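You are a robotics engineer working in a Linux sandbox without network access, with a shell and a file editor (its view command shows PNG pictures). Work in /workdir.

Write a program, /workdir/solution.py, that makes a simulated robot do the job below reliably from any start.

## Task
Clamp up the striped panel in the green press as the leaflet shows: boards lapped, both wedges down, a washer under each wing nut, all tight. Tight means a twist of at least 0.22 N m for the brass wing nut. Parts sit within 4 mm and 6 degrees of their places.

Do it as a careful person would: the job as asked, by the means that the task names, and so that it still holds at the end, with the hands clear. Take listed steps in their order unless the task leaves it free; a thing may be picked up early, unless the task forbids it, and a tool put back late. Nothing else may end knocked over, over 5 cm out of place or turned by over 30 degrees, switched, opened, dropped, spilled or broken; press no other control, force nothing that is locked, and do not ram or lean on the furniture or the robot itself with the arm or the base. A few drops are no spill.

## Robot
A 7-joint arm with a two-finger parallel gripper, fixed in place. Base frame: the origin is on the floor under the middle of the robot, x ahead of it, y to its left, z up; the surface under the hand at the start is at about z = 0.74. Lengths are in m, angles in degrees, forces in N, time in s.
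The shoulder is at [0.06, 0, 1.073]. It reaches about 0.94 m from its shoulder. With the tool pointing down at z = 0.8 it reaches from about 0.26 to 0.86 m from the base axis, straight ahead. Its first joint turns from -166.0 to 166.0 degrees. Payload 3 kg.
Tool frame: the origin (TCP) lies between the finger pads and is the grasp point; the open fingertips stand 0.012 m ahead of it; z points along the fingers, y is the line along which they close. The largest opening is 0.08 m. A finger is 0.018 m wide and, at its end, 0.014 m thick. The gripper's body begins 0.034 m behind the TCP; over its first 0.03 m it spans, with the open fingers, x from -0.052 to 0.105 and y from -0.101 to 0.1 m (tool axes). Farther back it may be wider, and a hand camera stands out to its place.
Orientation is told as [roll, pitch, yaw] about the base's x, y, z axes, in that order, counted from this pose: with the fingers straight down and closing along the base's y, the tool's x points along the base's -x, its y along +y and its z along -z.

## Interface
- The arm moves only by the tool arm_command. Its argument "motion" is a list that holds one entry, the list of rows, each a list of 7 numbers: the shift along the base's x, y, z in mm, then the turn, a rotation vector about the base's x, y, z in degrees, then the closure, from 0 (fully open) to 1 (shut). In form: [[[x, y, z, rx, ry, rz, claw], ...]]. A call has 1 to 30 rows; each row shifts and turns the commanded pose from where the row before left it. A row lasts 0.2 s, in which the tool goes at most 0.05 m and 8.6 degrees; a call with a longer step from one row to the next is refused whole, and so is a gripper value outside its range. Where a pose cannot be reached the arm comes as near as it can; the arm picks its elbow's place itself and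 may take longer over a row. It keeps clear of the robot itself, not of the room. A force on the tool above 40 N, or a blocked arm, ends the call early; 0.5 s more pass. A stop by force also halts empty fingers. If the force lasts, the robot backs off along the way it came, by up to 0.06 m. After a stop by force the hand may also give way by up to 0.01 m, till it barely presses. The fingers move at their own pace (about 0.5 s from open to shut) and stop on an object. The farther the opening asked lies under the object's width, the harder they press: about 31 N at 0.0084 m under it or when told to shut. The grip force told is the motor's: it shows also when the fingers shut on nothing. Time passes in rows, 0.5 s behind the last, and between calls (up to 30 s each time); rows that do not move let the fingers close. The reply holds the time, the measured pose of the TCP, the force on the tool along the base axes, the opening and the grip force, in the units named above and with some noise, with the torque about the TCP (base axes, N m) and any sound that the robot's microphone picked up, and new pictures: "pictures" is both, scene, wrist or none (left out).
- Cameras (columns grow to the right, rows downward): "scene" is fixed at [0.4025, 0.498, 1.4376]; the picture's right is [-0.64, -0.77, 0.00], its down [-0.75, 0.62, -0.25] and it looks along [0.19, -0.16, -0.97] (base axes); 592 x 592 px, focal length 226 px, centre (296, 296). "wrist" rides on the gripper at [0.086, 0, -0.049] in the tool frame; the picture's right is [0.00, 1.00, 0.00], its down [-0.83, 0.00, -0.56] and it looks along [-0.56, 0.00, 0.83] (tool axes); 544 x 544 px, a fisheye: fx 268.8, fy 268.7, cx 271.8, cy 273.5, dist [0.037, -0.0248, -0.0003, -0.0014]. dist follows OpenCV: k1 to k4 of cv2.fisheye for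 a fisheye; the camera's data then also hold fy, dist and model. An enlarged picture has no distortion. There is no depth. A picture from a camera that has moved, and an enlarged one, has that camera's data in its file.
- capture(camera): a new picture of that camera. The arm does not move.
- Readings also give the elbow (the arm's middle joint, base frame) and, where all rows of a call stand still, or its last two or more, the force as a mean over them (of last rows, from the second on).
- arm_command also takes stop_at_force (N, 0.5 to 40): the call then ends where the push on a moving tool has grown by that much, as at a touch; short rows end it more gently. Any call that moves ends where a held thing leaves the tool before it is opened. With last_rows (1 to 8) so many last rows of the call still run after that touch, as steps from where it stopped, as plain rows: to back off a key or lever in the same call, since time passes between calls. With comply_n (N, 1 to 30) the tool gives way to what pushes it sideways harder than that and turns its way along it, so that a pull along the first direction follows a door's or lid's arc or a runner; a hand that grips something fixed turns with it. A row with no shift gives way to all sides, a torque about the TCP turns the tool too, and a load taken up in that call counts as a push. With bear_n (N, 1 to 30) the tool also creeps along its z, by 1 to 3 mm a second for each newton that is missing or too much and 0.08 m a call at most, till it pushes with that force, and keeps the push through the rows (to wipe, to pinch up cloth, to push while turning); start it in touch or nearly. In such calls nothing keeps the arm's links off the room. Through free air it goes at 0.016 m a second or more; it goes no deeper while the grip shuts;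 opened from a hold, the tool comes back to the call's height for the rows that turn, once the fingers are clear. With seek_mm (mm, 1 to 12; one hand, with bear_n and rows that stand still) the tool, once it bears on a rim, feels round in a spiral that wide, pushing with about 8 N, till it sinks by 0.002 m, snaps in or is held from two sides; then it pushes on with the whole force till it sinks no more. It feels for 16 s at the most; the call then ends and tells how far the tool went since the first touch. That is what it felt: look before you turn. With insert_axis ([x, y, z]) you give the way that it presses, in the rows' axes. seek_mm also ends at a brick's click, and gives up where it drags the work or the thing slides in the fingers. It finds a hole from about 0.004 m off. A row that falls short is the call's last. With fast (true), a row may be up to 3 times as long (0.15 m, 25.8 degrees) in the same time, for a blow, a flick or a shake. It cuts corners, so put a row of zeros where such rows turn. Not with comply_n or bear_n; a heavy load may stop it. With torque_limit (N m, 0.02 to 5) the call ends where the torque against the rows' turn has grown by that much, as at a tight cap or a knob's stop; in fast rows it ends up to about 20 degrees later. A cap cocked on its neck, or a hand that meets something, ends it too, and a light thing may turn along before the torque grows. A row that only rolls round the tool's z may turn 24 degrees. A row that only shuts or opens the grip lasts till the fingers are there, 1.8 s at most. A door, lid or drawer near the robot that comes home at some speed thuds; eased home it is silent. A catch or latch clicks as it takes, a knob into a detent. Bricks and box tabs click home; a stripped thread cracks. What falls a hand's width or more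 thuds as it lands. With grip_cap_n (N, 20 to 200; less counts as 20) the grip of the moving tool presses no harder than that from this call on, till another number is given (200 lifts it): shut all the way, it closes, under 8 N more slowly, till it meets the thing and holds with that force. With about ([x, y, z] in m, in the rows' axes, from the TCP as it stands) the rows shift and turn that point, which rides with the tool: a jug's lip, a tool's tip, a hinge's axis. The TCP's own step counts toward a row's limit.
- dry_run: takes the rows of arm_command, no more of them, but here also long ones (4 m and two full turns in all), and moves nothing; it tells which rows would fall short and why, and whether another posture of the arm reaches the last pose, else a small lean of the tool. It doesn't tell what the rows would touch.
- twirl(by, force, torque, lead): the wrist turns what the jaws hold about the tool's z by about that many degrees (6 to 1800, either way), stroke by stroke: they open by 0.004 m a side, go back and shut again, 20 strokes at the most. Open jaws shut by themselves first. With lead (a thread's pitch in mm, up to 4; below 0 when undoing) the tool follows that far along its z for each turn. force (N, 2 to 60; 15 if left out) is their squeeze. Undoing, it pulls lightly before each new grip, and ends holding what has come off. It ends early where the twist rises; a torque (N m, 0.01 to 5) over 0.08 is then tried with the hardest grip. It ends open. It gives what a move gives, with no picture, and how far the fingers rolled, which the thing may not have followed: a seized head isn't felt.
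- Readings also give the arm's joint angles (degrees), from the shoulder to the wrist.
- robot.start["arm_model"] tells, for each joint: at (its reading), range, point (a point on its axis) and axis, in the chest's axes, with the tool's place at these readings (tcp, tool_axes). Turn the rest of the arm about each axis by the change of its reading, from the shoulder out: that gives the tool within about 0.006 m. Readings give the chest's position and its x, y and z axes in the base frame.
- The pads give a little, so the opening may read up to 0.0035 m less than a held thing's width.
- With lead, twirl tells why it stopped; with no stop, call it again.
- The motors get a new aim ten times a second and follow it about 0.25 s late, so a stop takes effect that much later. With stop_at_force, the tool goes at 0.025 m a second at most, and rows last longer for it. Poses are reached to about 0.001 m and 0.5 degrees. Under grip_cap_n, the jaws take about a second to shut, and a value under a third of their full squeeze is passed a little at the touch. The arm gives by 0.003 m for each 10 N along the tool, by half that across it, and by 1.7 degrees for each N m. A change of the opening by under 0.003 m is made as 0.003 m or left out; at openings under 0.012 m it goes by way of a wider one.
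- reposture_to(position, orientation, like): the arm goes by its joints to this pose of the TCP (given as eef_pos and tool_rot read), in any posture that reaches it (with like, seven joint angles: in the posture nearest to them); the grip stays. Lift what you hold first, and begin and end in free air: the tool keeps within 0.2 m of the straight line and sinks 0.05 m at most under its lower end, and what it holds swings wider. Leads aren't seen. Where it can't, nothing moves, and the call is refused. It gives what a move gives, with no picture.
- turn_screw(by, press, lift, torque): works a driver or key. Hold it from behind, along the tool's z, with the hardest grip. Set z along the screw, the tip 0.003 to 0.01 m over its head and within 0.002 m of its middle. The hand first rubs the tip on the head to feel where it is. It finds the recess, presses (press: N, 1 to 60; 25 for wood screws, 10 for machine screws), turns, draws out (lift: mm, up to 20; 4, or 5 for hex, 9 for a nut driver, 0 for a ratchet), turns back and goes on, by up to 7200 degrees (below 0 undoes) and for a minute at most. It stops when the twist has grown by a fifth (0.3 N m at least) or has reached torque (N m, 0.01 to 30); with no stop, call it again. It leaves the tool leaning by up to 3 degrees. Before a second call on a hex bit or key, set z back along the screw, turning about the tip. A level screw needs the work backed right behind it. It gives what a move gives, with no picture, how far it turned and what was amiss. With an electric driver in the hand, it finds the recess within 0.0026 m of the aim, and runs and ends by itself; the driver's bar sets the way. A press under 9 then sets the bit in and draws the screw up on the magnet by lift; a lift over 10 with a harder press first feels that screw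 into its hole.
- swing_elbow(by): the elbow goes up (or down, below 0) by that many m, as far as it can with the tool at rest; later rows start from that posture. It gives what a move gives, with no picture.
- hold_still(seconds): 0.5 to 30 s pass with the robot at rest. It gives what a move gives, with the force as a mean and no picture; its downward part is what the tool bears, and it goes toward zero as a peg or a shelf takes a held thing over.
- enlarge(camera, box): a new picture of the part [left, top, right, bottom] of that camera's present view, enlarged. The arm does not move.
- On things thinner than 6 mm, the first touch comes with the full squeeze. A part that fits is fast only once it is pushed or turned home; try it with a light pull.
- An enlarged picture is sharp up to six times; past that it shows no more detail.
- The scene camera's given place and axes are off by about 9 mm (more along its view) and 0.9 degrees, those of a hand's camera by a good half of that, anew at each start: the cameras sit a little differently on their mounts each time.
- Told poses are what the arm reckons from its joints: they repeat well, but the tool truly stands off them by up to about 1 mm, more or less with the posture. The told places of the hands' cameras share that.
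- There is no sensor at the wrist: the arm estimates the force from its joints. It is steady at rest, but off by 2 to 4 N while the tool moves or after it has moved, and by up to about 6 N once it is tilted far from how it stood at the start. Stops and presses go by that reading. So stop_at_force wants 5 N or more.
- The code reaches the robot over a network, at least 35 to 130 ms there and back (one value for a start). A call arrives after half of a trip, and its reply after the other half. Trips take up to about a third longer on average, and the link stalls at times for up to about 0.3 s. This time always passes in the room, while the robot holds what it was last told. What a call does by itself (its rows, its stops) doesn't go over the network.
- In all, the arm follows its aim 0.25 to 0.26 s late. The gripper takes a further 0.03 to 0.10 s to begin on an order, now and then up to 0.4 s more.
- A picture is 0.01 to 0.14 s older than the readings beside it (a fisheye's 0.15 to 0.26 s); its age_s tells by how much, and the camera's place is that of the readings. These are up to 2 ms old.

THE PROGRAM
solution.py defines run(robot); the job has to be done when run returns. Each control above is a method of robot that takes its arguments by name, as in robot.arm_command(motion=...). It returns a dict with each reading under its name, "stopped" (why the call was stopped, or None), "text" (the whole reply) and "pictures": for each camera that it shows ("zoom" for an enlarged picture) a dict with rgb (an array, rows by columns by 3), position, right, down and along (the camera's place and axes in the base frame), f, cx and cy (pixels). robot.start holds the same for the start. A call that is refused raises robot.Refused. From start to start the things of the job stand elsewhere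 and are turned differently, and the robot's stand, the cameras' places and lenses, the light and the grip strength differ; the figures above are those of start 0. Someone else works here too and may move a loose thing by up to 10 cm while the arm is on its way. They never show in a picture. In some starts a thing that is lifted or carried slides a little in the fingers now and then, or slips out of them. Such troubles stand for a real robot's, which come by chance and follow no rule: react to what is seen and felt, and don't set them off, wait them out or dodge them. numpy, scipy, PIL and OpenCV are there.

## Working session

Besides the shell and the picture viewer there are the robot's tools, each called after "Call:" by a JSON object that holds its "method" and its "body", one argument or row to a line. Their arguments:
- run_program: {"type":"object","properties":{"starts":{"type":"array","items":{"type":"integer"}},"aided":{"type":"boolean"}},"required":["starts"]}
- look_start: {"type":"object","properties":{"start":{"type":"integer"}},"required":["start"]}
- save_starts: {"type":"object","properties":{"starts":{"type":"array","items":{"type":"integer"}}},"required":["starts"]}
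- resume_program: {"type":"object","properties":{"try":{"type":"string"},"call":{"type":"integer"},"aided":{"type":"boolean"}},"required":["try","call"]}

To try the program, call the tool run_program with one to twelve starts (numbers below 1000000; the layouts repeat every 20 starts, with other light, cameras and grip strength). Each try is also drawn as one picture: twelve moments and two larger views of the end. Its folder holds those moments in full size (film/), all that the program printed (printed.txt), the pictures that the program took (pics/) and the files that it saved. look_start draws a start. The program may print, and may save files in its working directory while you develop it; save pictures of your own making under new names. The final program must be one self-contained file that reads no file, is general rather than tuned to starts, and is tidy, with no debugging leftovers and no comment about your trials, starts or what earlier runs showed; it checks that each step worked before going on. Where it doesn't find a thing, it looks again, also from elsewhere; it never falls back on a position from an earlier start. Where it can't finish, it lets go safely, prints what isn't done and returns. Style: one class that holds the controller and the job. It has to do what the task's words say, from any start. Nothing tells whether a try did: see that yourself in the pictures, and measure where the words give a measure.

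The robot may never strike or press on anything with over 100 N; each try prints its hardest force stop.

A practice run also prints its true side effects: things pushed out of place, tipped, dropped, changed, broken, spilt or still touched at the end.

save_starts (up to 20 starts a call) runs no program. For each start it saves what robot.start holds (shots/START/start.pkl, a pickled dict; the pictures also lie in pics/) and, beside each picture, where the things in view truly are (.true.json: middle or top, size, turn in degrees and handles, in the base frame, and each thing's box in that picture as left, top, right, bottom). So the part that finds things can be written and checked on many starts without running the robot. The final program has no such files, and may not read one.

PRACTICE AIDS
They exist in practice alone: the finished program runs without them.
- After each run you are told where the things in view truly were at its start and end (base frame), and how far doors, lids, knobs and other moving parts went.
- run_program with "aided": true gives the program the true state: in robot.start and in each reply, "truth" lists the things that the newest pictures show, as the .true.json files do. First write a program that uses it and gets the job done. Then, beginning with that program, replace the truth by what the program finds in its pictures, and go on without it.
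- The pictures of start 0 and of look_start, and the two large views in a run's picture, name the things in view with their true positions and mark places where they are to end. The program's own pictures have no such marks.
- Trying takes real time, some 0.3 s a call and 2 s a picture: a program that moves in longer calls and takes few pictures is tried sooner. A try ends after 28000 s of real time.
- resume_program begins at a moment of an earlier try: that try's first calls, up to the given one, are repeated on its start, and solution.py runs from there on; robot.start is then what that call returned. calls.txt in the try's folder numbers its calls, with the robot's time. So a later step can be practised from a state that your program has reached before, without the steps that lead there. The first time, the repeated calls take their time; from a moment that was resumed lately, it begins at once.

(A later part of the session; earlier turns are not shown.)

```bash
cd /workdir && cat src/h_job.py src/f_stock.py src/z_run.py
```

```text
    # ------------------------------------------------------------ the panel and the wedges

    def lay_cauls(self, height):
        for y in (56, -56):
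            self.install(order("caul", 0, y, height), self.put)

    def close_panel(self):
        """Pushes the boards that are in the press together, against the fence."""
        boards = [part for part in self.placed if family_of(part.kind) == "board"]
        places = FIRST_BOARD_X + BOARD_PITCH * np.arange(len(boards))
        free = boards[-1].seat[0, 3] / MM + 38
        self.set_opening(0)
        self.travel(self.hand_at(free, 0, 55))
        self.lower(self.hand_at(free, 0, 30.5))
        self.move(self.hand_at(places[-1] + 29.5, 0, 30.5), stride=1.2, rest=2, stop_at_force=10)
        self.move(self.hand_at(free, 0, 30.5), self.hand_at(free, 0, 60), self.hand_at(places[-1], -10, 85),
                  stride=10, rest=2)
        for board, x in zip(boards, places):
            board.seat = pose((x * MM, *board.seat[1:3, 3]))
        self.placed.remove(boards[-1])
        closed = self.see_placed(boards[-1], boards[-1].seat)
        self.count_in(boards[-1])
        if not closed:
            raise Mishap("the boards did not close up")

    def lay_panel(self):
        x = FIRST_BOARD_X
        for index, (kind, walnut) in enumerate(PANEL):
            if kind == "last board" or x > FIRST_BOARD_X + BOARD_PITCH * index + 6:
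                self.persist("boards", self.close_panel)
                x = self.placed[-1].seat[0, 3] / MM + BOARD_PITCH
            board = self.install(order(kind, x + BOARD_GAP, 0, 23.3, (0,), 9, walnut), self.put)
            x = max(board.seat[0, 3] / MM + 40 * abs(board.seat[1, 0]), x + BOARD_GAP / 2) + BOARD_PITCH

    def put_wedge(self, seat, most_drop):
        part = self.held
        self.insert(seat, most_drop, force=20, short=15 * MM)
        seat = shifted(seat, UP * ((self.tool @ part.in_hand)[2, 3] - (self.press.pose @ seat)[2, 3]))
        self.let_go()
        part.pose = self.press.pose @ seat
        return self.count_in(part)

    def press_wedge(self, wedge):
        """Presses a wedge down with the shut fingers, which also measure how far down it is."""
        x, y, z = wedge.seat[:3, 3] / MM
        self.set_opening(0)
        self.travel(self.hand_at(x, y, z + 48))
        for past in (5, 8, 10, 11):
            self.move(self.hand_at(x, y, WEDGE_DOWN - past), stride=1.5, rest=2)
            proud = apply(inverse(self.press.pose), self.tool[:3, 3])[2] / MM - WEDGE_DOWN
            self.move(shifted(self.tool, (past + proud + 4) * MM * UP), stride=10, rest=1)
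            if proud < 1:
                break
        wedge.seat[2, 3] = (26.5 + max(proud, 0)) * MM
        wedge.pose = self.press.pose @ wedge.seat
        if abs(proud) > 3:
            raise Mishap("a wedge is not down in its slot")

    def set_wedges(self):
        wedges = []
        for y in (22, -22):
            wedges.append(self.install(order("wedge", 97.4, y, 30, most_drop=8), self.put_wedge))
            self.persist("wedge", self.press_wedge, wedges[-1])
        for wedge in wedges:
            self.persist("wedge", self.press_wedge, wedge)

    # ------------------------------------------------------------ the washers and the nuts

    def lay_washers(self):
        for x, y, _ in STUDS / MM:
            self.install(order("washer", x, y, 48.4, range(0, 360, 15), 8), self.put)

    def hand_on(self, nut, yaw, rise=0.0):
        return pose(nut.pose[:3, 3] + UP * (NUT_GRIP + rise), tool_axes(yaw))

    def stroke_start(self, nut):
        """The yaw at which the fingers meet the flats of a nut's hub with room for a stroke."""
        least = heading(nut.pose[:3, 3]) + STROKE_END + 45
        return least + (heading(nut.pose[:3, 0]) - NUT_FLATS - least) % 180

    def come_to_nut(self, nut):
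        """Brings the open fingers round a nut that stands on its stud, unless they are there."""
        if np.linalg.norm((self.tool - self.hand_on(nut, 0))[:3, 3]) < 8 * MM:
            return
        self.move(shifted(self.tool, 0.03 * UP), stride=12)
        self.lift_elbow()
        self.set_opening(0.03)
        yaw = self.stroke_start(nut)
        self.travel(self.hand_on(nut, yaw, 0.03), rest=2)
        self.follow_press(self.look(apply(self.tool, block((-60, 90), (-80, 80), (45, 80)) * MM)))
        self.see_nut(nut)
        yaw += wrapped(self.stroke_start(nut) - yaw, 180)
        self.move(self.hand_on(nut, yaw, 0.025))
        if not self.lower(self.hand_on(nut, yaw, 3 * MM)):
            raise Mishap("the fingers did not get round a nut")
        self.set_opening(NUT_SWEEP)

    def grip_nut(self, nut):
        """Winds the open fingers back round a nut and shuts them on its hub."""
        start = self.stroke_start(nut)
        self.command([(0, 0, 3, 0, 0, 0), *roll_rows(start - lean_and_yaw(self.tool)[1])])
        self.move(self.hand_on(nut, start))
        self.settle(self.hand_on(nut, start), 1.2 * MM)
        self.set_opening(0)
        if not 0.014 < self.opening < 0.021:
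            raise Mishap("the fingers did not close on a nut's hub")

    def stroke(self, nut, degrees, torque, stride=22.5):
        """Screws the gripped nut on and lets go of it; tells how far it went and whether a torque ended that."""
        start = lean_and_yaw(self.tool)[1]
        degrees = min(degrees, start - heading(self.tool[:3, 3]) - STROKE_END)
        self.command(roll_rows(-degrees, stride), torque_limit=torque)
        resisted, yaw = "torque" in (self.reading["stopped"] or ""), lean_and_yaw(self.tool)[1]
        self.set_opening(NUT_SWEEP)
        nut.pose = pose(nut.pose[:3, 3] - UP * THREAD_PITCH * (start - yaw) / 360, turn(UP, yaw + NUT_FLATS))
        nut.seat = inverse(self.press.pose) @ nut.pose
        return start - yaw, resisted

    def see_nut(self, nut):
        """Finds a nut on its stud and its gap to the washer, and follows the press if that was dragged."""
        view = self.look(nut.pose[:3, 3] + block((-24, 24), (-24, 24), (-18, 18)) * MM)
        under = min((part for part in self.placed if part.kind == "washer"), key=lambda part: distance(part, nut))
        seen, washer = nut_over_washer(nut, under.pose[2, 3], view)
        if min(seen.support, washer.support) < 0.4:
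            raise Mishap("a nut is not seen on its stud")
        nut.gap = (seen.pose - washer.pose)[2, 3] - NUT_OVER_WASHER
        yaw = heading((inverse(self.press.pose) @ seen.pose)[:3, 0])
        nut.seat = pose((*nut.seat[:2, 3], under.seat[2, 3] + NUT_OVER_WASHER + nut.gap), turn(UP, yaw))
        dragged = unit((seen.pose - nut.pose)[:3, 3] * (1, 1, 0)) * max(0.0, distance(seen, nut) - 1.2 * MM)
        self.shift_press(thing("press", shifted(self.press.pose, dragged)))
        nut.pose = self.press.pose @ nut.seat

    def put_nut(self, seat, most_drop):
        """Sets the held nut on its stud and gives it half a turn."""
        nut = self.held
        self.insert(shifted(seat, -1.5 * MM * UP), most_drop, short=3.5 * MM)
        nut.pose, self.held = self.press.pose @ seat, None
        self.stroke(nut, 180, NUT_TORQUES[0])
        self.see_nut(nut)
        return self.count_in(nut)

    def run_down(self, nut):
        """Screws a nut down till it nearly meets its washer, bearing on it till its thread has taken."""
        self.come_to_nut(nut)
        for _ in range(12):
            if nut.gap < NUT_GAP + 0.25 * MM:
                return
            started = nut.gap < 6.1 * MM
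            degrees = min((nut.gap - NUT_GAP) / THREAD_PITCH * 360, 900 if started else 180)
            while degrees > 30:
                self.grip_nut(nut)
                if not started:
                    self.move(shifted(self.tool, -1.5 * MM * UP))
                turned, resisted = self.stroke(nut, degrees, NUT_TORQUES[0])
                degrees = 0 if resisted else degrees - max(turned, 30)
            self.see_nut(nut)
        raise Mishap("a nut does not run down its stud")

    def tighten(self, nut, torque):
        self.come_to_nut(nut)
        for _ in range(8):
            self.grip_nut(nut)
            _, resisted = self.stroke(nut, 180, torque, stride=6)
            self.see_nut(nut)
            if resisted and nut.gap < 0.8 * MM:
                return
        raise Mishap("a nut does not come tight")

    def screw_nuts(self):
        nuts = []
        for x, y, _ in STUDS / MM:
            nuts.append(self.install(order("nut", x, y, 63.1, range(0, 360, 15), 0), self.put_nut))
            self.persist("nut", self.run_down, nuts[-1])
        for torque, nut in product(NUT_TORQUES, nuts):
            self.persist("nut", self.tighten, nut, torque)

    # ------------------------------------------------------------ the job

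    def get_ready(self):
        self.find_press()
        self.locate_leaflet()
        self.take_stock()
        self.furniture += [thing("washer bars", pose((*part.pose[:2, 3], WASHER_BAR_Z))) for part in self.loose
                           if part.kind == "washer" and lowest(part) > MAT_Z + 4 * MM]

    def stand_clear(self):
        with suppress(Mishap, self.robot.Refused):
            self.free_hand()
        if self.press:
            with suppress(Mishap, self.robot.Refused):
                self.travel(self.hand_at(0, 0, 250))

    def steps(self):
        return [("finding the press and the parts", self.get_ready),
                ("the lower cauls", lambda: self.lay_cauls(8.3)),
                ("the boards", self.lay_panel),
                ("the wedges", self.set_wedges),
                ("the upper cauls", lambda: self.lay_cauls(38.3)),
                ("the washers", self.lay_washers),
                ("the wing nuts", self.screw_nuts)]

    def work(self):
        steps = self.steps()
        try:
            while steps:
                steps[0][1]()
                steps.pop(0)
            print("The panel is clamped up.")
        except (Mishap, self.robot.Refused) as trouble:
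            print(f"Stopped because {trouble}. Not done: {', '.join(name for name, _ in steps)}.")
        self.stand_clear()

    # ------------------------------------------------------------ taking stock

    @property
    def fixed(self):
        return [self.press, *self.placed]

    @property
    def mats(self):
        return [part for part in self.furniture if part.kind == "mat"]

    def on_press(self, part):
        return height_under(part.pose[:3, 3], [self.press]) > MAT_Z

    def locate_leaflet(self):
        near = self.bench @ pose((0, 0.2, 0), turn(UP, 90))
        span = apply(near, block((-70, 150), (-330, 330), (0, 260)) * MM)
        view, = self.look_round(near[:3, 3], span, heading(near[:3, 0]), [(-0.3, 0, 0.44)], (-10, -20))
        self.furniture += filter(None, [find_leaflet(view, near)])

    def survey(self, frame, height):
        """Three pictures from high above a stretch of the bench."""
        centre = frame[:3, 3]
        offsets = [(-0.08, 0, height + 0.03), (-0.11, 0.15, height), (-0.11, -0.15, height)]
        rim = centre + lathe([(280, 0)]) * MM
        views = self.look_round(centre, rim, heading(centre), offsets, (10, 0, -10, -20))
        self.lift_elbow()
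        return views

    def examine(self, name, rough):
        """Looks closely at a patch; the part of that family which lies there, or None."""
        group, centre = FAMILIES[name], rough[:3, 3]
        half, yaw = max(length for length, _ in group.sizes) / 2, heading(centre)
        if half > 50:
            yaw += wrapped(heading(rough[:3, 0]) - yaw, 180)
        back = 0.09 + 1.3 * half * MM
        offsets = [(-back, 0.085, 0.165), (-0.7 * half * MM, 0, 0.19 + 0.3 * half * MM), (-back, -0.085, 0.165)]
        span = apply(rough, block((-half - 20, half + 20), (-35, 35), (-15, 25)) * MM)
        views = self.look_round(centre, span, yaw, offsets)
        others = self.fixed + self.loose
        for view in views:
            mark_foreground(view, group.material, centre, others)
        levels = {round(height_under(spot, self.mats + self.fixed), 3)
                  for spot in apply(rough, lattice((min(half + 10, 60), 20, 0), 20))}
        if name == "washer":
            levels.add(WASHER_BAR_Z)
        part = identify(group, rough, sorted(levels), views, others)
        if part.support < group.least_support or any(gap_between(part, other) < -4 * MM for other in others):
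            return None
        part.walnut = name == "board" and is_walnut(part, views)
        return self.tell_board(part, views, others) if name == "board" else part

    def tell_board(self, board, views, others):
        """Tells which of the boards of its wood this one is, and which way round it lies."""
        variants = [thing("lapped board", board.pose @ pose(rotation=spin)) for spin in spins(UP, (0, 180))]
        for variant in variants:
            fit(variant, views, others, reach=3)
        lapped, kind, notched = best_supported(variants), "lapped board", np.inf
        if board.walnut and not any(part.walnut for part in self.placed):
            notched = self.weigh_ends(lapped, views, others, sides=[-1])
            kind = kind if notched > 0 else "first board"
        elif not board.walnut and has_plain_top(lapped, views, others):
            kind = "last board"
            if self.weigh_ends(lapped, views, others, sides=[-1, 1]) < 0:
                lapped.pose = lapped.pose @ pose(rotation=turn(UP, 180))
        board = thing(kind, lapped.pose, walnut=board.walnut, notched=notched)
        fit(board, views, others, reach=2)
        return board

    def compare_walnut_boards(self):
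        """Of three walnut boards, the one that looks least notched is the edge board."""
        boards = sorted((part for part in self.loose if part.walnut), key=lambda board: board.notched)
        kinds = [kind for kind, walnut in PANEL if walnut]
        if len(boards) == len(kinds):
            for board, kind in zip(boards, kinds):
                board.kind, board.shape = kind, SHAPES[kind]

    def weigh_ends(self, board, views, others, sides):
        """The evidence for an overhang on a board's -x side; looks at its ends till that is clear."""
        def weigh(view):
            return sum(-side * overhang_evidence(board, view, side) for side in sides)

        evidence = sum(map(weigh, views))
        outward = board.pose[:3, 1] * np.sign(board.pose[:2, 1] @ board.pose[:2, 3])
        for ahead, left in ((outward, 0), (-outward, 0.04), (-outward, -0.04)):
            if abs(evidence) < 1.1:
                end = board.pose[:3, 3] - 0.08 * ahead
                with suppress(OutOfReach):
                    view, = self.look_round(end, end + lattice((20, 20, 0), 20), heading(ahead), [(-0.12, left, 0.165)])
                    mark_foreground(view, "wood", end, others)
                    evidence += weigh(view)
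        return evidence

    def add_part(self, name, rough):
        """Adds the part at a patch to the loose ones; tells whether one lies there."""
        count = len(self.loose)
        with suppress(OutOfReach):
            self.loose += filter(None, [self.examine(name, rough)])
        return len(self.loose) > count

    def missing(self, name):
        group = FAMILIES[name]
        return group.count - sum(part.kind in group.kinds for part in self.loose + self.placed)

    def follow_mat(self, frame, views):
        """Finds a mat. If it has been moved, the parts that lay on it have to be found anew."""
        for view in views:
            mark_foreground(view, "wood", frame[:3, 3], self.fixed)
        seen = find_mat(views, frame)
        mat = next((mat for mat in self.mats if distance(mat, seen) < 0.3), None)
        if mat is None:
            self.furniture.append(seen)
        elif np.linalg.norm(apply(seen.pose - mat.pose, mat.shape.points), axis=1).max() > 0.01:
            self.loose = [part for part in self.loose if height_under(part.pose[:3, 3], [mat]) == BENCH_Z]
            change = seen.pose @ inverse(mat.pose)
            for part in [mat, *(part for part in self.furniture if part.kind == "washer bars"
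                                and distance(part, mat) < 0.25)]:
                part.pose = change @ part.pose

    def take_stock(self, wanted=None, places=MAT_PLACES, height=0.34):
        """Finds the loose parts that are not yet known, from above these places beside the press.

        Patches that came to nothing before are only tried again for the wanted family.
        """
        frames = [self.bench @ pose((right, -0.03, MAT_Z - BENCH_Z)) for right in places]
        surveys = [(frame, self.survey(frame, height)) for frame in frames]
        leaflets = [part for part in self.furniture if part.kind == "leaflet"]
        for frame, views in surveys * (places == MAT_PLACES):
            self.follow_mat(frame, views)
        for name, group in FAMILIES.items():
            found = []
            for frame, views in surveys * (self.missing(name) > 0):
                for view in views:
                    mark_foreground(view, group.material, frame[:3, 3], self.fixed + self.loose + leaflets)
                found += patches(views, frame[:3, 3], 0.3, BENCH_Z + group.height * MM, group.sizes)
            tries = 6 if name == wanted else 4
            for patch in sorted(found, key=lambda patch: -self.promise(name, patch)):
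                if tries and self.missing(name) > 0 and self.promise(name, patch) > (-1 if name == wanted else 0):
                    if not self.add_part(name, patch.pose):
                        self.false_patches.append((name, patch))
                        tries -= 1
        self.compare_walnut_boards()

    def promise(self, name, patch):
        """How likely a patch is to be a part of that family which is not yet known."""
        right, away, _ = apply(inverse(self.bench), patch.pose[:3, 3])
        if (abs(right) > BENCH_HALF_LENGTH - 0.03 or not BENCH_FRONT - 0.015 < away < 0.3
                or any(distance(part, patch) < 0.02 for part in self.loose)):
            return -np.inf
        corner = SHAPES["mat"].points.max(0)[:2]
        off_mats = min(np.linalg.norm(np.maximum(np.abs(inverse(mat.pose) @ patch.pose)[:2, 3] - corner, 0))
                       for mat in self.mats)
        in_vain = sum(old_name == name and distance(old, patch) < 0.015 for old_name, old in self.false_patches)
        return patch.score - min(2.5 * off_mats, 0.4) - 0.6 * np.sqrt(in_vain)

    def parts_for(self, place):
        """The loose parts that would fit a place. Where none is known, looks again, also from elsewhere."""
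        name = family_of(place.kind)
        for round_number, (places, height) in enumerate([*SEARCH_ROUNDS, (None, None)]):
            parts = [part for part in self.loose if (part.kind, part.walnut) == (place.kind, place.walnut)]
            if parts or places is None:
                return parts
            if round_number or self.missing(name) <= 0:
                self.loose = [part for part in self.loose if family_of(part.kind) != name]
            self.take_stock(name, places, height)

    def find_again(self, part, stayed):
        """Takes stock to find a part; one that has probably stayed is first sought where it was last known."""
        name = family_of(part.kind)
        level = height_under(part.pose[:3, 3], self.mats + self.fixed)
        rough = pose((*part.pose[:2, 3], level + 0.01), turn(UP, heading(long_axis(part))))
        if not (stayed and self.add_part(name, rough)):
            self.take_stock(name)


def run(robot):
    PanelClamper(robot).work()
```

```bash
cd /workdir && sed -n 105,145p src/g_handle.py; cat src/d_find.py
```

```text
        for other in self.obstacles(without=part):
            if other.kind != "mat":
                cv2.fillConvexPoly(free, cv2.convexHull(cells(apply(other.pose, other.shape.points))), 0)
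        room = cv2.distanceTransform(free, cv2.DIST_L2, 3) * step
        return lambda points: sample(room, cells(points), 0)

    def goals_aside(self, part):
        """A function that gives (goal, cost) pairs on the mats for a grip.

        The part is stood upright where an exact grip can take it; failing that it is only moved to
        where it can be stood upright.
        """
        rooms = [(apply(mat.pose, lattice((105, 150, 0), 15)), heading(mat.pose[:3, 0]), self.room_on(mat, part))
                 for mat in self.mats]
        outline, known = part.shape.skin[::1 + len(part.shape.skin) // 60], {}
        exact = [grip for grip in GRIPS[part.kind] if grip.exact]
        righting = [grip for grip in GRIPS[part.kind]
                    if lean_of(part.pose @ grip.pose) <= MOST_LEAN and ways_to_stand(part.kind, grip)]

        def spots_for(attitude, cost):
            for (spots, mat_yaw, room), tool_yaw in product(rooms, range(0, 360, 90)):
                turned = turn(UP, mat_yaw + tool_yaw) @ attitude
                gaps = room(spots[:, None] + outline @ turned.T).min(1)
                costs = (np.maximum(0.06 - gaps, 0) / 0.02 + np.abs(np.hypot(*spots.T[:2]) - 0.55) / 0.1
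                         + np.linalg.norm(spots - part.pose[:3, 3], axis=1) / 0.3 + np.where(gaps < 0.008, np.inf, 0))
                for _ in range(5):
                    spot = spots[costs.argmin()]
                    twist = abs(wrapped(mat_yaw + tool_yaw - heading(spot) - 30)) / 180
                    if costs.min() < np.inf:
                        yield resting(part.kind, spot, turned, MAT_Z).pose, cost + costs.min() + twist
                    costs[np.linalg.norm(spots - spot, axis=1) < 0.04] = np.inf

        def handy(goal):
            key = tuple(goal.round(3).ravel())
            if key not in known:
                known[key] = any(self.pick_option(part, settled(part.kind, goal, MAT_Z).pose, grip)
                                 for grip in (exact if goal[2, 2] > UPRIGHT else righting))
            return known[key]

        def goals_for(grip):
            goals = []


# ---------------------------------------------------------------- finding things

def ground_grid(centre, half, step, height):
    ticks = np.arange(-half, half, step)
    xs, ys = np.meshgrid(ticks + centre[0], ticks + centre[1])
    return np.dstack([xs, ys, np.full_like(xs, height)])


def log_colours(rgb):
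    return np.log(cv2.GaussianBlur(rgb.astype(np.float32), (0, 0), 1) + 6)


def is_green(colours):
    red, green, blue = np.moveaxis(colours, -1, 0)
    return (green - 0.7 * red - 0.3 * blue > 0.075) & (green > blue + 0.1) & (green > red - 0.05)


def green_base(pictures, centre, half):
    """The rough pose of the press's green base, its y pointing away from the robot, or None."""
    step, best, least = 4 * MM, None, 0.08
    grid = ground_grid(centre, half, step, BENCH_Z + 20 * MM)
    for picture in pictures:
        where = picture_pixels(picture, apply(inverse(camera_pose(picture)), grid))
        mask = is_green(log_colours(sample(picture["rgb"], where, 0))).astype(np.uint8)
        mask = cv2.morphologyEx(mask, cv2.MORPH_CLOSE, np.ones((7, 7), np.uint8))
        for outline in cv2.findContours(mask, cv2.RETR_EXTERNAL, cv2.CHAIN_APPROX_NONE)[0]:
            middle, sides, angle = cv2.minAreaRect(outline)
            misfit = np.abs(np.sort(sides) * step - (0.19, 0.31)).sum()
            if misfit < least:
                place = grid[0, 0] + np.r_[middle, 0] * step
                across = heading(place) + wrapped(angle + 90 * (sides[0] > sides[1]) - heading(place), 180)
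                best, least = pose(place, turn(UP, across - 90)), misfit
    return best


def press_in(view, rough):
    guesses = [thing("press", rough @ pose(rotation=turn(UP, angle))) for angle in (-2, 0, 2)]
    press = search(guesses, [view], lattice((27, 27, 24), 3), 3, others=())[0]
    fit(press, [view], reach=6, doubt=spread(8, (1, 1, 2)))
    return press


def best_supported(parts):
    return max(parts, key=lambda part: part.support)


def calibrate(rough, views, mount):
    """The press and the camera's mount that fit views of the press and the fingers."""
    press = best_supported(press_in(view, rough @ pose(rotation=spin))
                           for view, spin in product(views[:2], spins(UP, (0, 180))))
    seen = [press_in(view, press.pose) for view in views]
    pairs = [(view.tool, inverse(view.camera) @ one.pose) for view, one in zip(views, seen)
             if one.support > 0.8 * press.support]

    def misfit(steps):
        corners = press.shape.corners[0]
        target = apply(nudged(press.pose, steps[:6]), corners)
        gaps = [apply(tool @ nudged(mount, steps[6:]) @ relative, corners) - target
                for tool, relative in pairs]
        return np.r_[np.ravel(gaps), 0.2 * steps[6:9]] / MM

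    steps = least_squares(misfit, np.zeros(12), x_scale=MM, loss="soft_l1").x
    press.pose, mount = nudged(press.pose, steps[:6]), nudged(mount, steps[6:])
    for reach, with_fingers in ((3, False), (3.5, True)):
        for view in views:
            view.camera = view.tool @ mount
        mount = nudged(mount, fit(press, views, reach=reach, doubt=spread(5, 1),
                                  mount_doubt=spread(5, 0.7), with_fingers=with_fingers))
    return press, mount


def mark_foreground(view, material, centre, known):
    """Marks what stands out from the grey bench as this material, save the hand and known parts."""
    colours = log_colours(view.rgb)
    covered = silhouette(view, hand_parts(view.tool, view.opening) + known)
    view.clear = 1 - cv2.dilate(covered, np.ones((5, 5), np.uint8)).astype(np.float32)
    span = min(0.17, np.linalg.norm(view.camera[:3, 3] - centre) * len(covered) / view.f / 2)
    where = project(view, ground_grid(centre, span, span / 40, BENCH_Z))
    bench = np.exp(sample(colours, where)[sample(view.clear * ~is_green(colours), where, 0) > 0.99])
    if len(bench) < 100:
        bench = np.full((1, 3), 130.0)
    tint = bench[:, 0] - bench[:, 2]
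    bench = bench[tint <= np.percentile(tint, 45)]
    view.light = colours.mean(2)
    view.tint = colours - np.median(np.log(bench), axis=0).astype(np.float32)
    red, green, blue = np.moveaxis(view.tint, -1, 0)
    bright = np.clip((np.exp(view.light) - np.percentile(bench.mean(1), 85) - 15) / 35, 0, 1)
    warm = np.clip((red - blue - 0.1) / 0.2, 0, 1)
    yellow = np.clip((green - blue - 1.2 * np.abs(red - green) - 0.04) / 0.2, 0, 1)
    strength = {"wood": warm + bright, "steel": bright - warm - yellow, "brass": yellow + 0.7 * (warm + bright)}
    view.foreground = (np.clip(strength[material], 0, 1) * view.clear).astype(np.float32)
    view.foreground[is_green(colours) & (red < green - 0.08)] = 0


def foreground_map(views, grid):
    """The foreground that the views agree on, at the height of a grid."""
    layers = []
    for view in views:
        where = project(view, grid)
        filled = cv2.morphologyEx(sample(view.foreground, where), cv2.MORPH_CLOSE,
                                  cv2.getStructuringElement(cv2.MORPH_ELLIPSE, (5, 5)))
        layers.append(np.where(sample(view.clear, where, 0) > 0.99, filled, 2))
    least = np.min(layers, axis=0)
    return np.where(least < 2, least, 0).astype(np.float32)


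def patches(views, centre, half, height, sizes):
    """Places and headings of foreground patches of about these sizes (mm), the clearest first."""
    step = 2.0
    grid = ground_grid(centre, half, step * MM, height)
    image = foreground_map(views, grid)
    pivot = ((len(image) - 1) / 2,) * 2
    best, headings = np.zeros_like(image), np.zeros_like(image)
    for length, width in sizes:
        cells = int(length / step), int(width / step)
        for angle in np.arange(0, 180, min(30, 450 / length)):
            matrix = cv2.getRotationMatrix2D(pivot, angle, 1)
            level = cv2.warpAffine(image, matrix, image.shape)
            inside = cv2.blur(level, (cells[0] - 1 | 1, cells[1] - 1 | 1))
            strips = cv2.blur(level, (3, cells[1] | 1)), cv2.blur(level, (cells[0] | 1, 3))
            round_about = [np.roll(strip, side * (count // 2 + 3), axis)
                           for strip, count, axis in zip(strips, cells, (1, 0)) for side in (1, -1)]
            contrast = inside - 0.5 * np.mean(round_about, axis=0) - 0.3 * np.max(round_about, axis=0)
            contrast = cv2.warpAffine(contrast, matrix, image.shape, flags=cv2.WARP_INVERSE_MAP | 1)
            headings[contrast > best] = angle
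            best = np.maximum(best, contrast)
    found = []
    while best.max() > 0.25 and len(found) < 12:
        row, column = np.unravel_index(best.argmax(), best.shape)
        frame = pose(grid[row, column], turn(UP, headings[row, column]))
        found.append(SimpleNamespace(pose=frame, score=best[row, column]))
        local = np.abs(apply(inverse(frame), grid)) / MM
        best[(local[..., 0] < 0.6 * length + 8) & (local[..., 1] < 0.6 * width + 8)] = 0
    return found


def find_mat(views, near):
    """The mat near a pose: it is a little lighter than the bench. Wood must be marked in the views."""
    step, best, mat = 2 * MM, 0.0, None
    flat = ground_grid((0, 0), 0.26, step, 0)
    size = np.ptp(SHAPES["mat"].points, axis=0)
    bare = [np.where(cv2.erode(view.clear * (view.foreground < 0.2), np.ones((5, 5))), view.light, np.nan)
            for view in views]
    for angle in np.arange(-30, 30.1, 0.75):
        frame = near @ pose(rotation=turn(UP, angle))
        lights = np.array([sample(light, project(view, apply(frame, flat)), np.nan)
                           for view, light in zip(views, bare)])
        score, shift = 0.0, np.zeros(3)
        for axis, rows in enumerate((lights, lights.transpose(0, 2, 1))):
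            slopes = np.ma.masked_invalid(rows[:, 70:-70:2, 2:] - rows[:, 70:-70:2, :-2])
            rises = np.ma.median(slopes, axis=(0, 1)).filled(0) * np.minimum(slopes.count((0, 1)) / 40, 1)
            rises += 5 * np.clip(slopes.filled(0), -0.15, 0.15).mean((0, 1))
            span = round(size[axis] / step)
            pairs = rises[:-span] - rises[span:]
            score, shift[axis] = score + pairs.max(), flat[0, pairs.argmax() + 1, 0] + size[axis] / 2
        if score > best:
            best, mat = score, thing("mat", frame @ pose(shift), support=score)
    return mat


def find_leaflet(view, near):
    """The leaflet that stands about at a pose, leaning toward its x, or None."""
    mark_foreground(view, "wood", near[:3, 3], [])
    guesses = [thing("leaflet", near @ pose(rotation=turn(UP, angle))) for angle in range(-21, 22, 3)]
    leaflet = search(guesses, [view], lattice((150, 150, 0), 7.5), 7.5)[0]
    fit(leaflet, [view], reach=12, doubt=spread((10, 10, 2), (1, 1, 3)))
    return leaflet if leaflet.support > 0.3 else None


def spins(axis, angles):
    return [turn(axis, angle) for angle in angles]


def all_attitudes(step, period):
    """Rotations about step degrees apart, for a shape that repeats after period degrees round its z."""
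    attitudes = []
    for tilt in np.arange(0, 181, step):
        count = max(1, round(360 * np.sin(np.radians(tilt)) / step))
        attitudes += [turn(UP, way) @ turn((1, 0, 0), tilt) @ turn(UP, roll)
                      for way in np.arange(count) * 360 / count for roll in np.arange(0, period, step)]
    return attitudes


def bar_attitudes(rolls, pitches, yaws=(0,)):
    """Attitudes of a bar that lies about along x."""
    return list(Rotation.from_euler("xyz", list(product(rolls, pitches, yaws)), degrees=True).as_matrix())


def family(kinds, count, least_support, material, sizes, height, attitudes, look_alikes=(np.eye(3),)):
    return SimpleNamespace(**locals())


# Sizes are those of a part's patch from above, at its height over the bench (mm). Attitudes are
# tried in sets, the likeliest first. Look-alikes are turns after which a part looks much the same.
FAMILIES = {
    "caul": family(["caul"], 4, 0.42, "wood", [(290, 22)], 18,
                   [bar_attitudes([0], [0], np.arange(-4, 4.1, 0.5)),
                    bar_attitudes(range(-75, 91, 15), range(-4, 5, 2), range(-2, 3))]),
    "board": family(["lapped board", "first board", "last board"], 6, 0.36, "wood", [(160, 34)], 18,
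                    [[attitude @ spin for attitude in bar_attitudes(*ranges) for spin in spins(UP, (90, -90))]
                     for ranges in (([0], [0], range(-6, 7)), (range(-40, 41, 10), (-4, 0, 4), (-2, 0, 2)))],
                    spins(UP, (0, 180))),
    "washer": family(["washer"], 4, 0.5, "steel", [(22, 22)], 19,
                     [[np.eye(3)], [attitude for attitude in all_attitudes(15, 1) if attitude[2, 2] > 0.4]]),
    "nut": family(["nut"], 4, 0.42, "brass", [(34, 14), (20, 20)], 15,
                  [spins(UP, range(0, 180, 10))
                   + [spin @ turn((1, 0, 0), 120) for spin in spins(UP, range(0, 360, 10))],
                   all_attitudes(20, 180)]),
    "wedge": family(["wedge"], 2, 0.62, "wood", [(48, 22), (22, 22)], 23,
                    [spins(UP, range(0, 90, 10))
                     + [spin @ turn((0, 1, 0), 90) for spin in spins(UP, range(0, 180, 10))],
                     [attitude for attitude in all_attitudes(15, 90) if attitude[2, 2] > -0.1]],
                    [spin @ end for spin in spins(UP, (0, 90)) for end in spins((1, 0, 0), (0, 180))]),
}


def resting(kind, position, attitude, level):
    """A part over a position, its lowest point on a level."""
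    depth = (SHAPES[kind].points @ attitude[2]).min()
    return thing(kind, pose((*position[:2], level - depth), attitude))


def identify(group, rough, levels, views, others):
    """The part of a family that close views show near a rough pose, resting on one of the levels."""
    step, fitted = 3, []
    shifts = np.vstack([lattice((12, 12, 0), step) + UP * (level - levels[0]) for level in levels])
    for attitudes, doubt in zip(group.attitudes, (spread((10, 10, 0.3), (0.1, 0.1, 20)), spread(10, 20))):
        guesses = [resting(kind, rough[:3, 3], rough[:3, :3] @ attitude, levels[0])
                   for kind in group.kinds for attitude in attitudes]
        leaders = []
        for guess in search(guesses, views, shifts, step):
            if len(leaders) < 3 and all(np.trace(guess.pose[:3, :3].T @ other.pose[:3, :3]) < 2.98
                                        for other in leaders):
                leaders.append(guess)
        for guess in leaders:
            fit(guess, views, others, reach=4, doubt=doubt)
        lead = best_supported(leaders)
        variants = [thing(kind, lead.pose @ pose(rotation=twist))
                    for kind in group.kinds for twist in group.look_alikes]
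        for variant in variants:
            fit(variant, views, others, reach=3)
        fitted += variants
        if best_supported(fitted).support > 0.7:
            break
    part = best_supported(fitted)
    if part.kind in ("caul", "washer") and part.pose[2, 2] < 0:
        part.pose = part.pose @ pose(rotation=turn((1, 0, 0), 180))
    return part


def relocate(part, view, others, pivot, twists, reaches, doubts):
    """Finds a part near its known pose in one view. The farther off a pose is, the better it must fit.

    It is sought turned by the twists and shifted within the reaches (mm), in the axes of the pivot.
    The two doubts are those of a part that has stayed and of one that has not. Tells whether it stayed.
    """
    axes, expected = pivot[:3, :3], inverse(pivot) @ part.pose
    guesses = [thing(part.kind, pivot @ pose(rotation=twist) @ expected) for twist in twists]
    guesses = [thing(part.kind, part.pose), thing(part.kind, part.pose),
               *search(guesses, [view], lattice(reaches, 1.5) @ axes.T, 1.5, others)[:4]]
    for index, guess in enumerate(guesses):
        fit(guess, [view], others, reach=2.5, doubt=doubts[index > 0], play=EXACT, axes=axes)
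        change = inverse(pivot) @ guess.pose @ inverse(expected)
        off = np.linalg.norm(change[:3, 3]) / MM + np.degrees(Rotation.from_matrix(change[:3, :3]).magnitude())
        guess.merit = guess.support - (index > 0) * min(0.02 + 0.005 * off, 0.12)
    best = max(guesses, key=lambda guess: guess.merit)
    part.pose, part.support = best.pose, best.support
    return best is guesses[0]


def nut_over_washer(nut, level, view):
    """A nut near its known pose and the washer on a level under it, as one view shows them.

    The nut alone gives a line of sight; the washer tells where on that line it is.
    """
    def nut_near(position, reaches, doubt):
        guesses = [thing("nut", pose(position, spin)) for spin in spins(UP, range(0, 180, 4))]
        guesses = search(guesses, [view], lattice(reaches, 1), 1, others=())[:3]
        for guess in guesses:
            fit(guess, [view], reach=2, doubt=spread(doubt, (0.1, 0.1, 5)), play=EXACT)
        return best_supported(guesses)

    rough, washers = nut_near(nut.pose[:3, 3], (10, 10, 0), 3).pose, []
    sight = rough[:3, 3] - view.camera[:3, 3]
    for height in level + NUT_OVER_WASHER + np.arange(-1, 9, 0.7) * MM:
        above = thing("nut", shifted(rough, sight / sight[2] * (height - rough[2, 3])))
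        washers.append(thing("washer", pose((*above.pose[:2, 3], level))))
        fit(washers[-1], [view], [above], reach=1.5, doubt=spread((1, 1, 0.1), 0.1), play=EXACT)
    washer = best_supported(washers)
    return nut_near(washer.pose[:3, 3] + UP * (NUT_OVER_WASHER + 4 * MM), (0, 0, 5), (0.3, 0.3, 1)), washer


def is_walnut(board, views):
    """Walnut is redder for its brightness than pale wood."""
    face = apply(board.pose, lattice((8, 60, 0), 4) + (-3 * MM, 0, 7 * MM))
    tints = np.vstack([sample(view.tint, project(view, face)[None])[0] for view in views])
    red, green, _ = np.median(tints, axis=0)
    return red - green > 0.06 + 0.2 * max(green, 0)


def has_plain_top(board, views, others):
    """Whether a board's top runs out to its +x side, where the others have their tongue."""
    rims = [thing(kind, board.pose) for kind in ("last board", "lapped board")]
    for rim in rims:
        rim.shape = copy(rim.shape)
        rim.shape.edges = rim.shape.edges[(rim.shape.edges[:, :3:2] > (10 * MM, 5 * MM)).all(1)]
        fit(rim, views, others, reach=1, doubt=spread(0.3, 0.1))
    return rims[0].support > rims[1].support + 0.35


def overhang_evidence(board, view, side=-1):
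    """Above 0 if a view shows a notch under this side of the board's near end, below 0 if solid wood.

    The notch's place is compared with the wood beside and over it; where those two differ, the end is hidden.
    """
    behind = apply(inverse(board.pose), view.camera[:3, 3])[1]
    middles = [(side * x, np.copysign(79.5, behind), z) for x, z in ((14.7, -3.3), (8.5, -3.3), (14, 3))]
    spots = project(view, apply(board.pose, np.array(middles)[:, None] * MM + lattice((1.3, 0, 1.3), 0.4)))
    notch, beside, over = sample(view.layers[0], spots).mean(1)
    if abs(behind) < 0.13 or sample(view.clear, spots, 0).min() < 0.99 or np.linalg.norm(beside - over) > 2:
        return 0.0
    return min(np.linalg.norm(notch - beside) - 1, 1.0)


def family_of(kind):
    return next(name for name, group in FAMILIES.items() if kind in group.kinds)
```

```bash
cd /workdir && cat src/e_arm.py; cat dev/lies.py; cat dev/ed.py
```

```text
# ---------------------------------------------------------------- the controller and the job

class PanelClamper:
    def __init__(self, robot):
        self.robot = robot
        self.reading = robot.start
        self.claw = 0.0
        self.arm = {key: np.array(value, float) for key, value in robot.start["arm_model"].items()}
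        self.arm["axis"] = unit(self.arm["axis"])
        self.arm["tool"] = pose(self.arm["tcp"],
                                Rotation.from_matrix(self.arm["tool_axes"].T).as_matrix())
        self.chest = pose(robot.start["chest position"], np.array(robot.start["chest axes"]).T)
        self.lens = robot.start["pictures"]["wrist"]
        self.told_mount = inverse(self.tool) @ camera_pose(self.lens)
        self.mount = self.told_mount
        self.press = None
        self.bench = None
        self.furniture = []
        self.placed = []
        self.loose = []
        self.wanted = None
        self.held = None
        self.failed_picks = []
        self.false_patches = []

    # ------------------------------------------------------------ moving

    @property
    def tool(self):
        tilt = Rotation.from_euler("xyz", self.reading["tool_rot"], degrees=True).as_matrix()
        return pose(self.reading["eef_pos"], tilt @ FINGERS_DOWN)

    @property
    def opening(self):
        return self.reading["gripper_width"]

    def joints_for(self, target):
        return solve_joints(self.arm, inverse(self.chest) @ target)

    def command(self, rows, **options):
        """Runs rows of shifts (mm) and turns (degrees); tells whether all of them ran."""
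        rows = [[*map(float, row), self.claw] for row in rows]
        for first in range(0, len(rows), 30):
            self.reading = self.robot.arm_command(motion=[rows[first:first + 30]], **options)
            if self.reading["stopped"] or "out of reach" in self.reading["text"]:
                return False
        return True

    def move(self, *targets, stride=40, rest=0, **options):
        """Goes straight from pose to pose, by stride mm a row, and rests for some rows."""
        rows, start = [], self.tool
        for target in targets:
            rows += rows_between(start, target, stride)
            start = target
        return self.command(rows + [STILL] * rest, **options)

    def settle(self, target, tolerance):
        """Comes to a pose finely. The arm ignores steps under 1 mm, so it goes by way of a lift."""
        for _ in range(3):
            if np.linalg.norm(self.tool[:3, 3] - target[:3, 3]) < tolerance:
                return
            self.move(shifted(target, 3 * MM * UP))
            self.move(target, rest=1)

    def set_opening(self, opening):
        self.claw = float(np.clip(1 - opening / FULL_OPENING, 0, 1))
        self.command([STILL] * 2)

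    def carried(self, tool):
        """The hand and what it holds, were the tool at this pose."""
        load = [thing(self.held.kind, tool @ self.held.in_hand)] if self.held else []
        return hand_parts(tool, self.opening, "body") + load

    def leeway(self, tool):
        """How far the wrist, the hand and its load are from tall things."""
        tall = [part for part in self.furniture if part.kind in ("wall", "wall lamp", "leaflet")]
        moving = [thing("wrist", along_tool(tool, -0.21)), *self.carried(tool)]
        return min((gap_between(*pair, 0.03) for pair in product(moving, tall)), default=0.03)

    def in_reach(self, tool):
        """A pose in the air, moved as far away from the robot as the arm needs."""
        outward = 0.01 * unit(tool[:3, 3] * (1, 1, 0))
        return next((shifted(tool, outward * step) for step in range(20)
                     if self.joints_for(shifted(tool, outward * (step - 1))) is not None), tool)

    def route(self, target, short_cut):
        """Stops up in the air on the way to a pose; by the middle of the bench where a straight way is not clear."""
        ends = [self.in_reach(shifted(end, UP * max(0.0, CRUISE_Z - min(map(lowest, self.carried(end))))))
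                for end in (self.tool, target)]
        way, needed = poses_between(*ends, 40), 0.8 * min(map(self.leeway, ends))
        if short_cut and all(self.leeway(step) >= needed and self.joints_for(step) is not None for step in way):
            return ends
        lane = [way[0], way[len(way) // 2], way[-1]]
        if self.bench is not None:
            lane = [pose(apply(self.bench, np.clip(apply(inverse(self.bench), stop[:3, 3]), *LANE)), stop[:3, :3])
                    for stop in lane]
        return [ends[0], *map(self.in_reach, lane), ends[1]]

    def travel(self, target, rest=0):
        """Goes up, over everything on the bench, and down to a pose."""
        for short_cut in (True, False):
            if self.move(*self.route(target, short_cut), target, rest=rest):
                return
            if self.reading["stopped"]:
                raise Mishap(f"the arm was stopped on its way: {self.reading['stopped']}")
            self.lift_elbow(tolerance=0)
        raise OutOfReach("the arm did not reach its goal")

    def lift_elbow(self, tolerance=12):
        """The elbow wanders sideways over long moves; this brings it back over the arm."""
        joints = self.joints_for(self.tool)
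        if joints is not None and abs(joints[4] - self.reading["joint angles"][4]) < tolerance:
            return
        place = self.tool[:2, 3] * np.clip(1, *np.array([0.4, 0.62]) / np.linalg.norm(self.tool[:2, 3]))
        high = pose((*place, max(self.tool[2, 3], CRUISE_Z + 0.06)), tool_axes(lean_and_yaw(self.tool)[1]))
        joints = self.joints_for(high)
        if not self.move(*self.route(high, short_cut=True), high) and not self.reading["stopped"]:
            self.move(high, stride=15)
        if joints is not None and self.tool[2, 3] > CRUISE_Z:
            with suppress(self.robot.Refused):
                self.reading = self.robot.reposture_to(
                    position=high[:3, 3].tolist(), orientation=[0, 0, heading(-high[:3, 0])], like=joints.tolist())

    # ------------------------------------------------------------ looking

    def look(self, points):
        """An enlarged picture of the wrist camera that spans these points."""
        where = picture_pixels(self.lens, apply(inverse(self.tool @ self.mount), points))
        middle = np.clip((where.min(0) + where.max(0)) / 2, 90, 454)
        half = np.clip((where.max(0) - where.min(0)) / 2, 45, None)
        box = np.clip([*(middle - half), *(middle + half)], 40, 504).astype(int).tolist()
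        picture = self.robot.enlarge(camera="wrist", box=box)["pictures"]["zoom"]
        tool = camera_pose(picture) @ inverse(self.told_mount)
        return make_view(picture, tool, self.mount, self.opening)

    def bring_camera(self, eye, yaw, pitches=(0, -10, -20)):
        """Brings the camera to a place, or as near to it as the arm reaches."""
        for shift in sorted(lattice((240, 240, 0), 20), key=np.linalg.norm):
            for pitch in pitches:
                axes = tool_axes(yaw, pitch)
                target = pose(eye + shift - axes @ self.mount[:3, 3], axes)
                if (0.33 < np.linalg.norm(target[:2, 3]) < 0.9 and self.leeway(target) > 0.025
                        and self.joints_for(target) is not None):
                    self.travel(target, rest=2)
                    return
        raise OutOfReach("a viewpoint is out of reach")

    def look_round(self, centre, points, yaw, offsets, pitches=(0, -10, -20)):
        """Pictures of points from several places, given as offsets (ahead, left, up) from a centre."""
        views = []
        for offset in offsets:
            self.bring_camera(centre + turn(UP, yaw) @ offset, yaw, pitches)
            views.append(self.look(points))
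        return views

    def spot_press(self):
        """The rough pose of the press, from the first pictures or from a look round."""
        rough = green_base(self.robot.start["pictures"].values(), (0, 0), 0.9)
        for azimuth in (0, 45, -45, 90, -90):
            if rough is None:
                self.bring_camera(turn(UP, azimuth) @ (0.35, 0, 0) + (BENCH_Z + 0.38) * UP, azimuth, (20, 0))
                rough = green_base(self.robot.capture(camera="wrist")["pictures"].values(), (0, 0), 0.9)
        if rough is None:
            raise Mishap("the green press was not found")
        return rough

    def find_press(self):
        """Finds the press, and from it and the fingers how the camera truly sits on the hand."""
        rough = self.spot_press()
        for height in (0.28, 0.32, 0.25):
            centre, yaw = rough[:3, 3], heading(rough[:3, 1])
            frame = apply(rough, block((-185, 185), (-125, 125), (0, 60)) * MM)
            views = self.look_round(centre, frame, yaw, [(-0.06, 0, height + 0.06)], (20, 10, 0))
            self.lift_elbow()
            closer = green_base(self.robot.capture(camera="wrist")["pictures"].values(), centre[:2], 0.3)
            rough = rough if closer is None else closer
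            views += self.look_round(centre, frame, yaw, [(-0.15, 0.12, height), (-0.15, -0.12, height)])
            views += self.look_round(centre, frame, yaw + 90, [(-0.19, 0, height - 0.02)])
            self.travel(pose(apply(rough, (0, -0.04, 0.055)), tool_axes(yaw)), rest=2)
            views.append(self.look(apply(self.tool, block((0, 9), (-65, 65), (0, 60)) * MM)))
            press, mount = calibrate(rough, views, self.mount)
            if press.support > 0.55:
                break
        else:
            raise Mishap("the press does not look as it should")
        self.press, self.mount = press, mount
        self.bench = pose((*press.pose[:2, 3], BENCH_Z), turn(UP, self.facing - 90))
        self.furniture = [thing("wall", self.bench @ pose(rotation=spin) @ pose((BENCH_HALF_LENGTH, 0, 0)))
                          for spin in spins(UP, (0, 180))] + [thing("wall lamp", self.bench)]

    @property
    def facing(self):
        """The heading across the press, away from the robot."""
        away = heading(self.press.pose[:3, 3])
        return away + wrapped(heading(self.press.pose[:3, 1]) - away, 180)

    def shift_press(self, seen):
        """Moves the press, and what is in it, along the bench to where it was seen."""
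        change = inverse(self.press.pose) @ seen.pose
        self.press.pose = self.press.pose @ pose(change[:3, 3] * (1, 1, 0), turn(UP, heading(change[:3, 0])))
        for part in self.placed:
            part.pose = self.press.pose @ part.seat

    def follow_press(self, view, others=(), reach=2.5, doubt=spread((1, 1, 0.25), (0.02, 0.02, 0.15))):
        """Corrects the press's place by a view, which also makes up for the arm's error in this posture."""
        others, seen = [*self.placed, *others], thing("press", self.press.pose)
        fit(seen, [view], others, reach=reach, doubt=doubt, play=EXACT)
        if seen.support < 0.5:
            moved, = search([thing("press", self.press.pose)], [view], lattice((9, 9, 0), 1), 1, others)
            fit(moved, [view], others, reach=reach, doubt=doubt, play=EXACT)
            seen = moved if moved.support > seen.support + 0.15 else seen
        if seen.support > 0.3:
            self.shift_press(seen)
        return seen.support > 0.3

    def find_press_again(self):
        centre = self.press.pose[:3, 3]
        frame = apply(self.press.pose, block((-230, 230), (-170, 170), (0, 60)) * MM)
        view, = self.look_round(centre, frame, self.facing, [(-0.12, 0, 0.32)])
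        wide = dict(reach=6, doubt=spread((8, 8, 0.25), (0.02, 0.02, 2)))
        if not self.follow_press(view, **wide):
            guesses = [thing("press", self.press.pose @ pose(rotation=spin))
                       for spin in spins(UP, range(-30, 31, 2))]
            self.shift_press(search(guesses, [view], lattice((110, 110, 0), 5), 5, others=())[0])
            self.follow_press(view, **wide)
import sys; A=sys.argv[1:]; sys.argv=sys.argv[:1]
exec(open('/workdir/dev/plans.py').read())
from multiprocessing import Pool
kind,N=A[0],int(A[1]); step={'wedge':9,'nut':17,'washer':13}[kind]
def state(run):
    cks=sorted(int(f.split('_')[-1][:-4]) for f in glob.glob(f'/workdir/runs/{run}/ck_*'))
    for c in cks:
        s=offline(run,c)
        if len(s.placed)==step: return s
RUNS=['037_start%d'%k for k in(103,104,105,106,108,112,114,115,116,117)]
def one(i):
    g=np.random.default_rng(i); s=state(RUNS[i%10])
    s.loose=[p for p in s.loose if p.kind!=kind]
    for _ in range(200):
        x,y=g.choice([-1,1])*g.uniform(160,235),g.uniform(-130,130)
        base={'wedge':turn((0,1,0),90)@turn(UP,90*g.integers(4)),'washer':np.eye(3),'nut':turn((1,0,0),120*g.integers(2))}[kind]
        yaw=turn(UP,g.uniform(0,360)); obs=[o for o in s.obstacles() if o.kind not in('wall','wall lamp')]
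        def drop(a,b):
            R=s.press.pose[:3,:3]@yaw@turn((0,1,0),a)@turn((1,0,0),b)@base; lo,hi=0,.04
            f=lambda h:resting(kind,apply(s.press.pose,(x*MM,y*MM,0)),R,BENCH_Z+h)
            ok=lambda h:all(gap_between(f(h),o,.001)>=0 for o in obs)
            if ok(0): return f(0)
            for _ in range(7):
                m=(lo+hi)/2
                lo,hi=(lo,m) if ok(m) else (m,hi)
            return f(hi)
        a=b=0; p=drop(0,0)
        for _ in range(8):
            q,da,db=min(((drop(a+da,b+db),da,db) for da,db in((5,0),(-5,0),(0,5),(0,-5))),key=lambda t:t[0].pose[2,3])
            if q.pose[2,3]>p.pose[2,3]-1e-5: break
            p,a,b=q,a+da,b+db
        if p.pose[2,3]<BENCH_Z+.022 and lowest(p)<MAT_Z+.001: break
    p.walnut=False; s.loose.append(p); d=P(s,p.pose); t=time.process_time()
    if len(A)>2: tally(s,p); print(d,[(m.kind,P(s,m.pose)) for m in s.loose+s.mats if m is not p and gap_between(m,p,.04)<.04]); print(sum(bool(s.pick_option(p,p.pose,g)) for g in GRIPS[kind]))
    r=play(s,step+1,step)
    if len(A)>2: s.loose+=[p]*(p not in s.loose); tally(s,p); print([(m.kind,P(s,m.pose)) for m in s.loose if m.kind=="caul"],sum(bool(s.pick_option(p,p.pose,g)) for g in GRIPS[kind]))
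    return i,(a,b),d,r,time.process_time()-t
if __name__=='__main__':
  with Pool(2) as pool: R=pool.map(one,list(map(int,A[2:])) or range(N))
  for r in R:
    if ':' in r[3] or r[3].count('[')>2: print(*r)
  print(collections.Counter((r[3].count('[c'),r[3].count('[p'),':' in r[3]) for r in R),max(r[4] for r in R))
import glob
def F(k): return glob.glob(f'/workdir/src/{k}_*.py')[0] if len(k)==1 else k
def sub(f,a,b,n=1):
    f=F(f); s=open(f).read(); assert s.count(a)==1 or (n==0 and a in s),(f,s.count(a),a); open(f,'w').write(s.replace(a,b))
def swap(f,name,new):
    """replace a whole def (module level or method) by new text ('' deletes it)"""
    import re
    f=F(f); s=open(f).read(); m=re.search(r'^( *)def '+name+r'\(',s,re.M); ind=len(m.group(1))
    e=re.compile(r'\n+(?= {0,%d}\S)|\n*\Z'%ind).search(s,s.index('\n',m.end()))
    open(f,'w').write(s[:m.start()]+new.strip('\n')+s[e.start():] if new else s[:m.start()]+s[e.end():])
```

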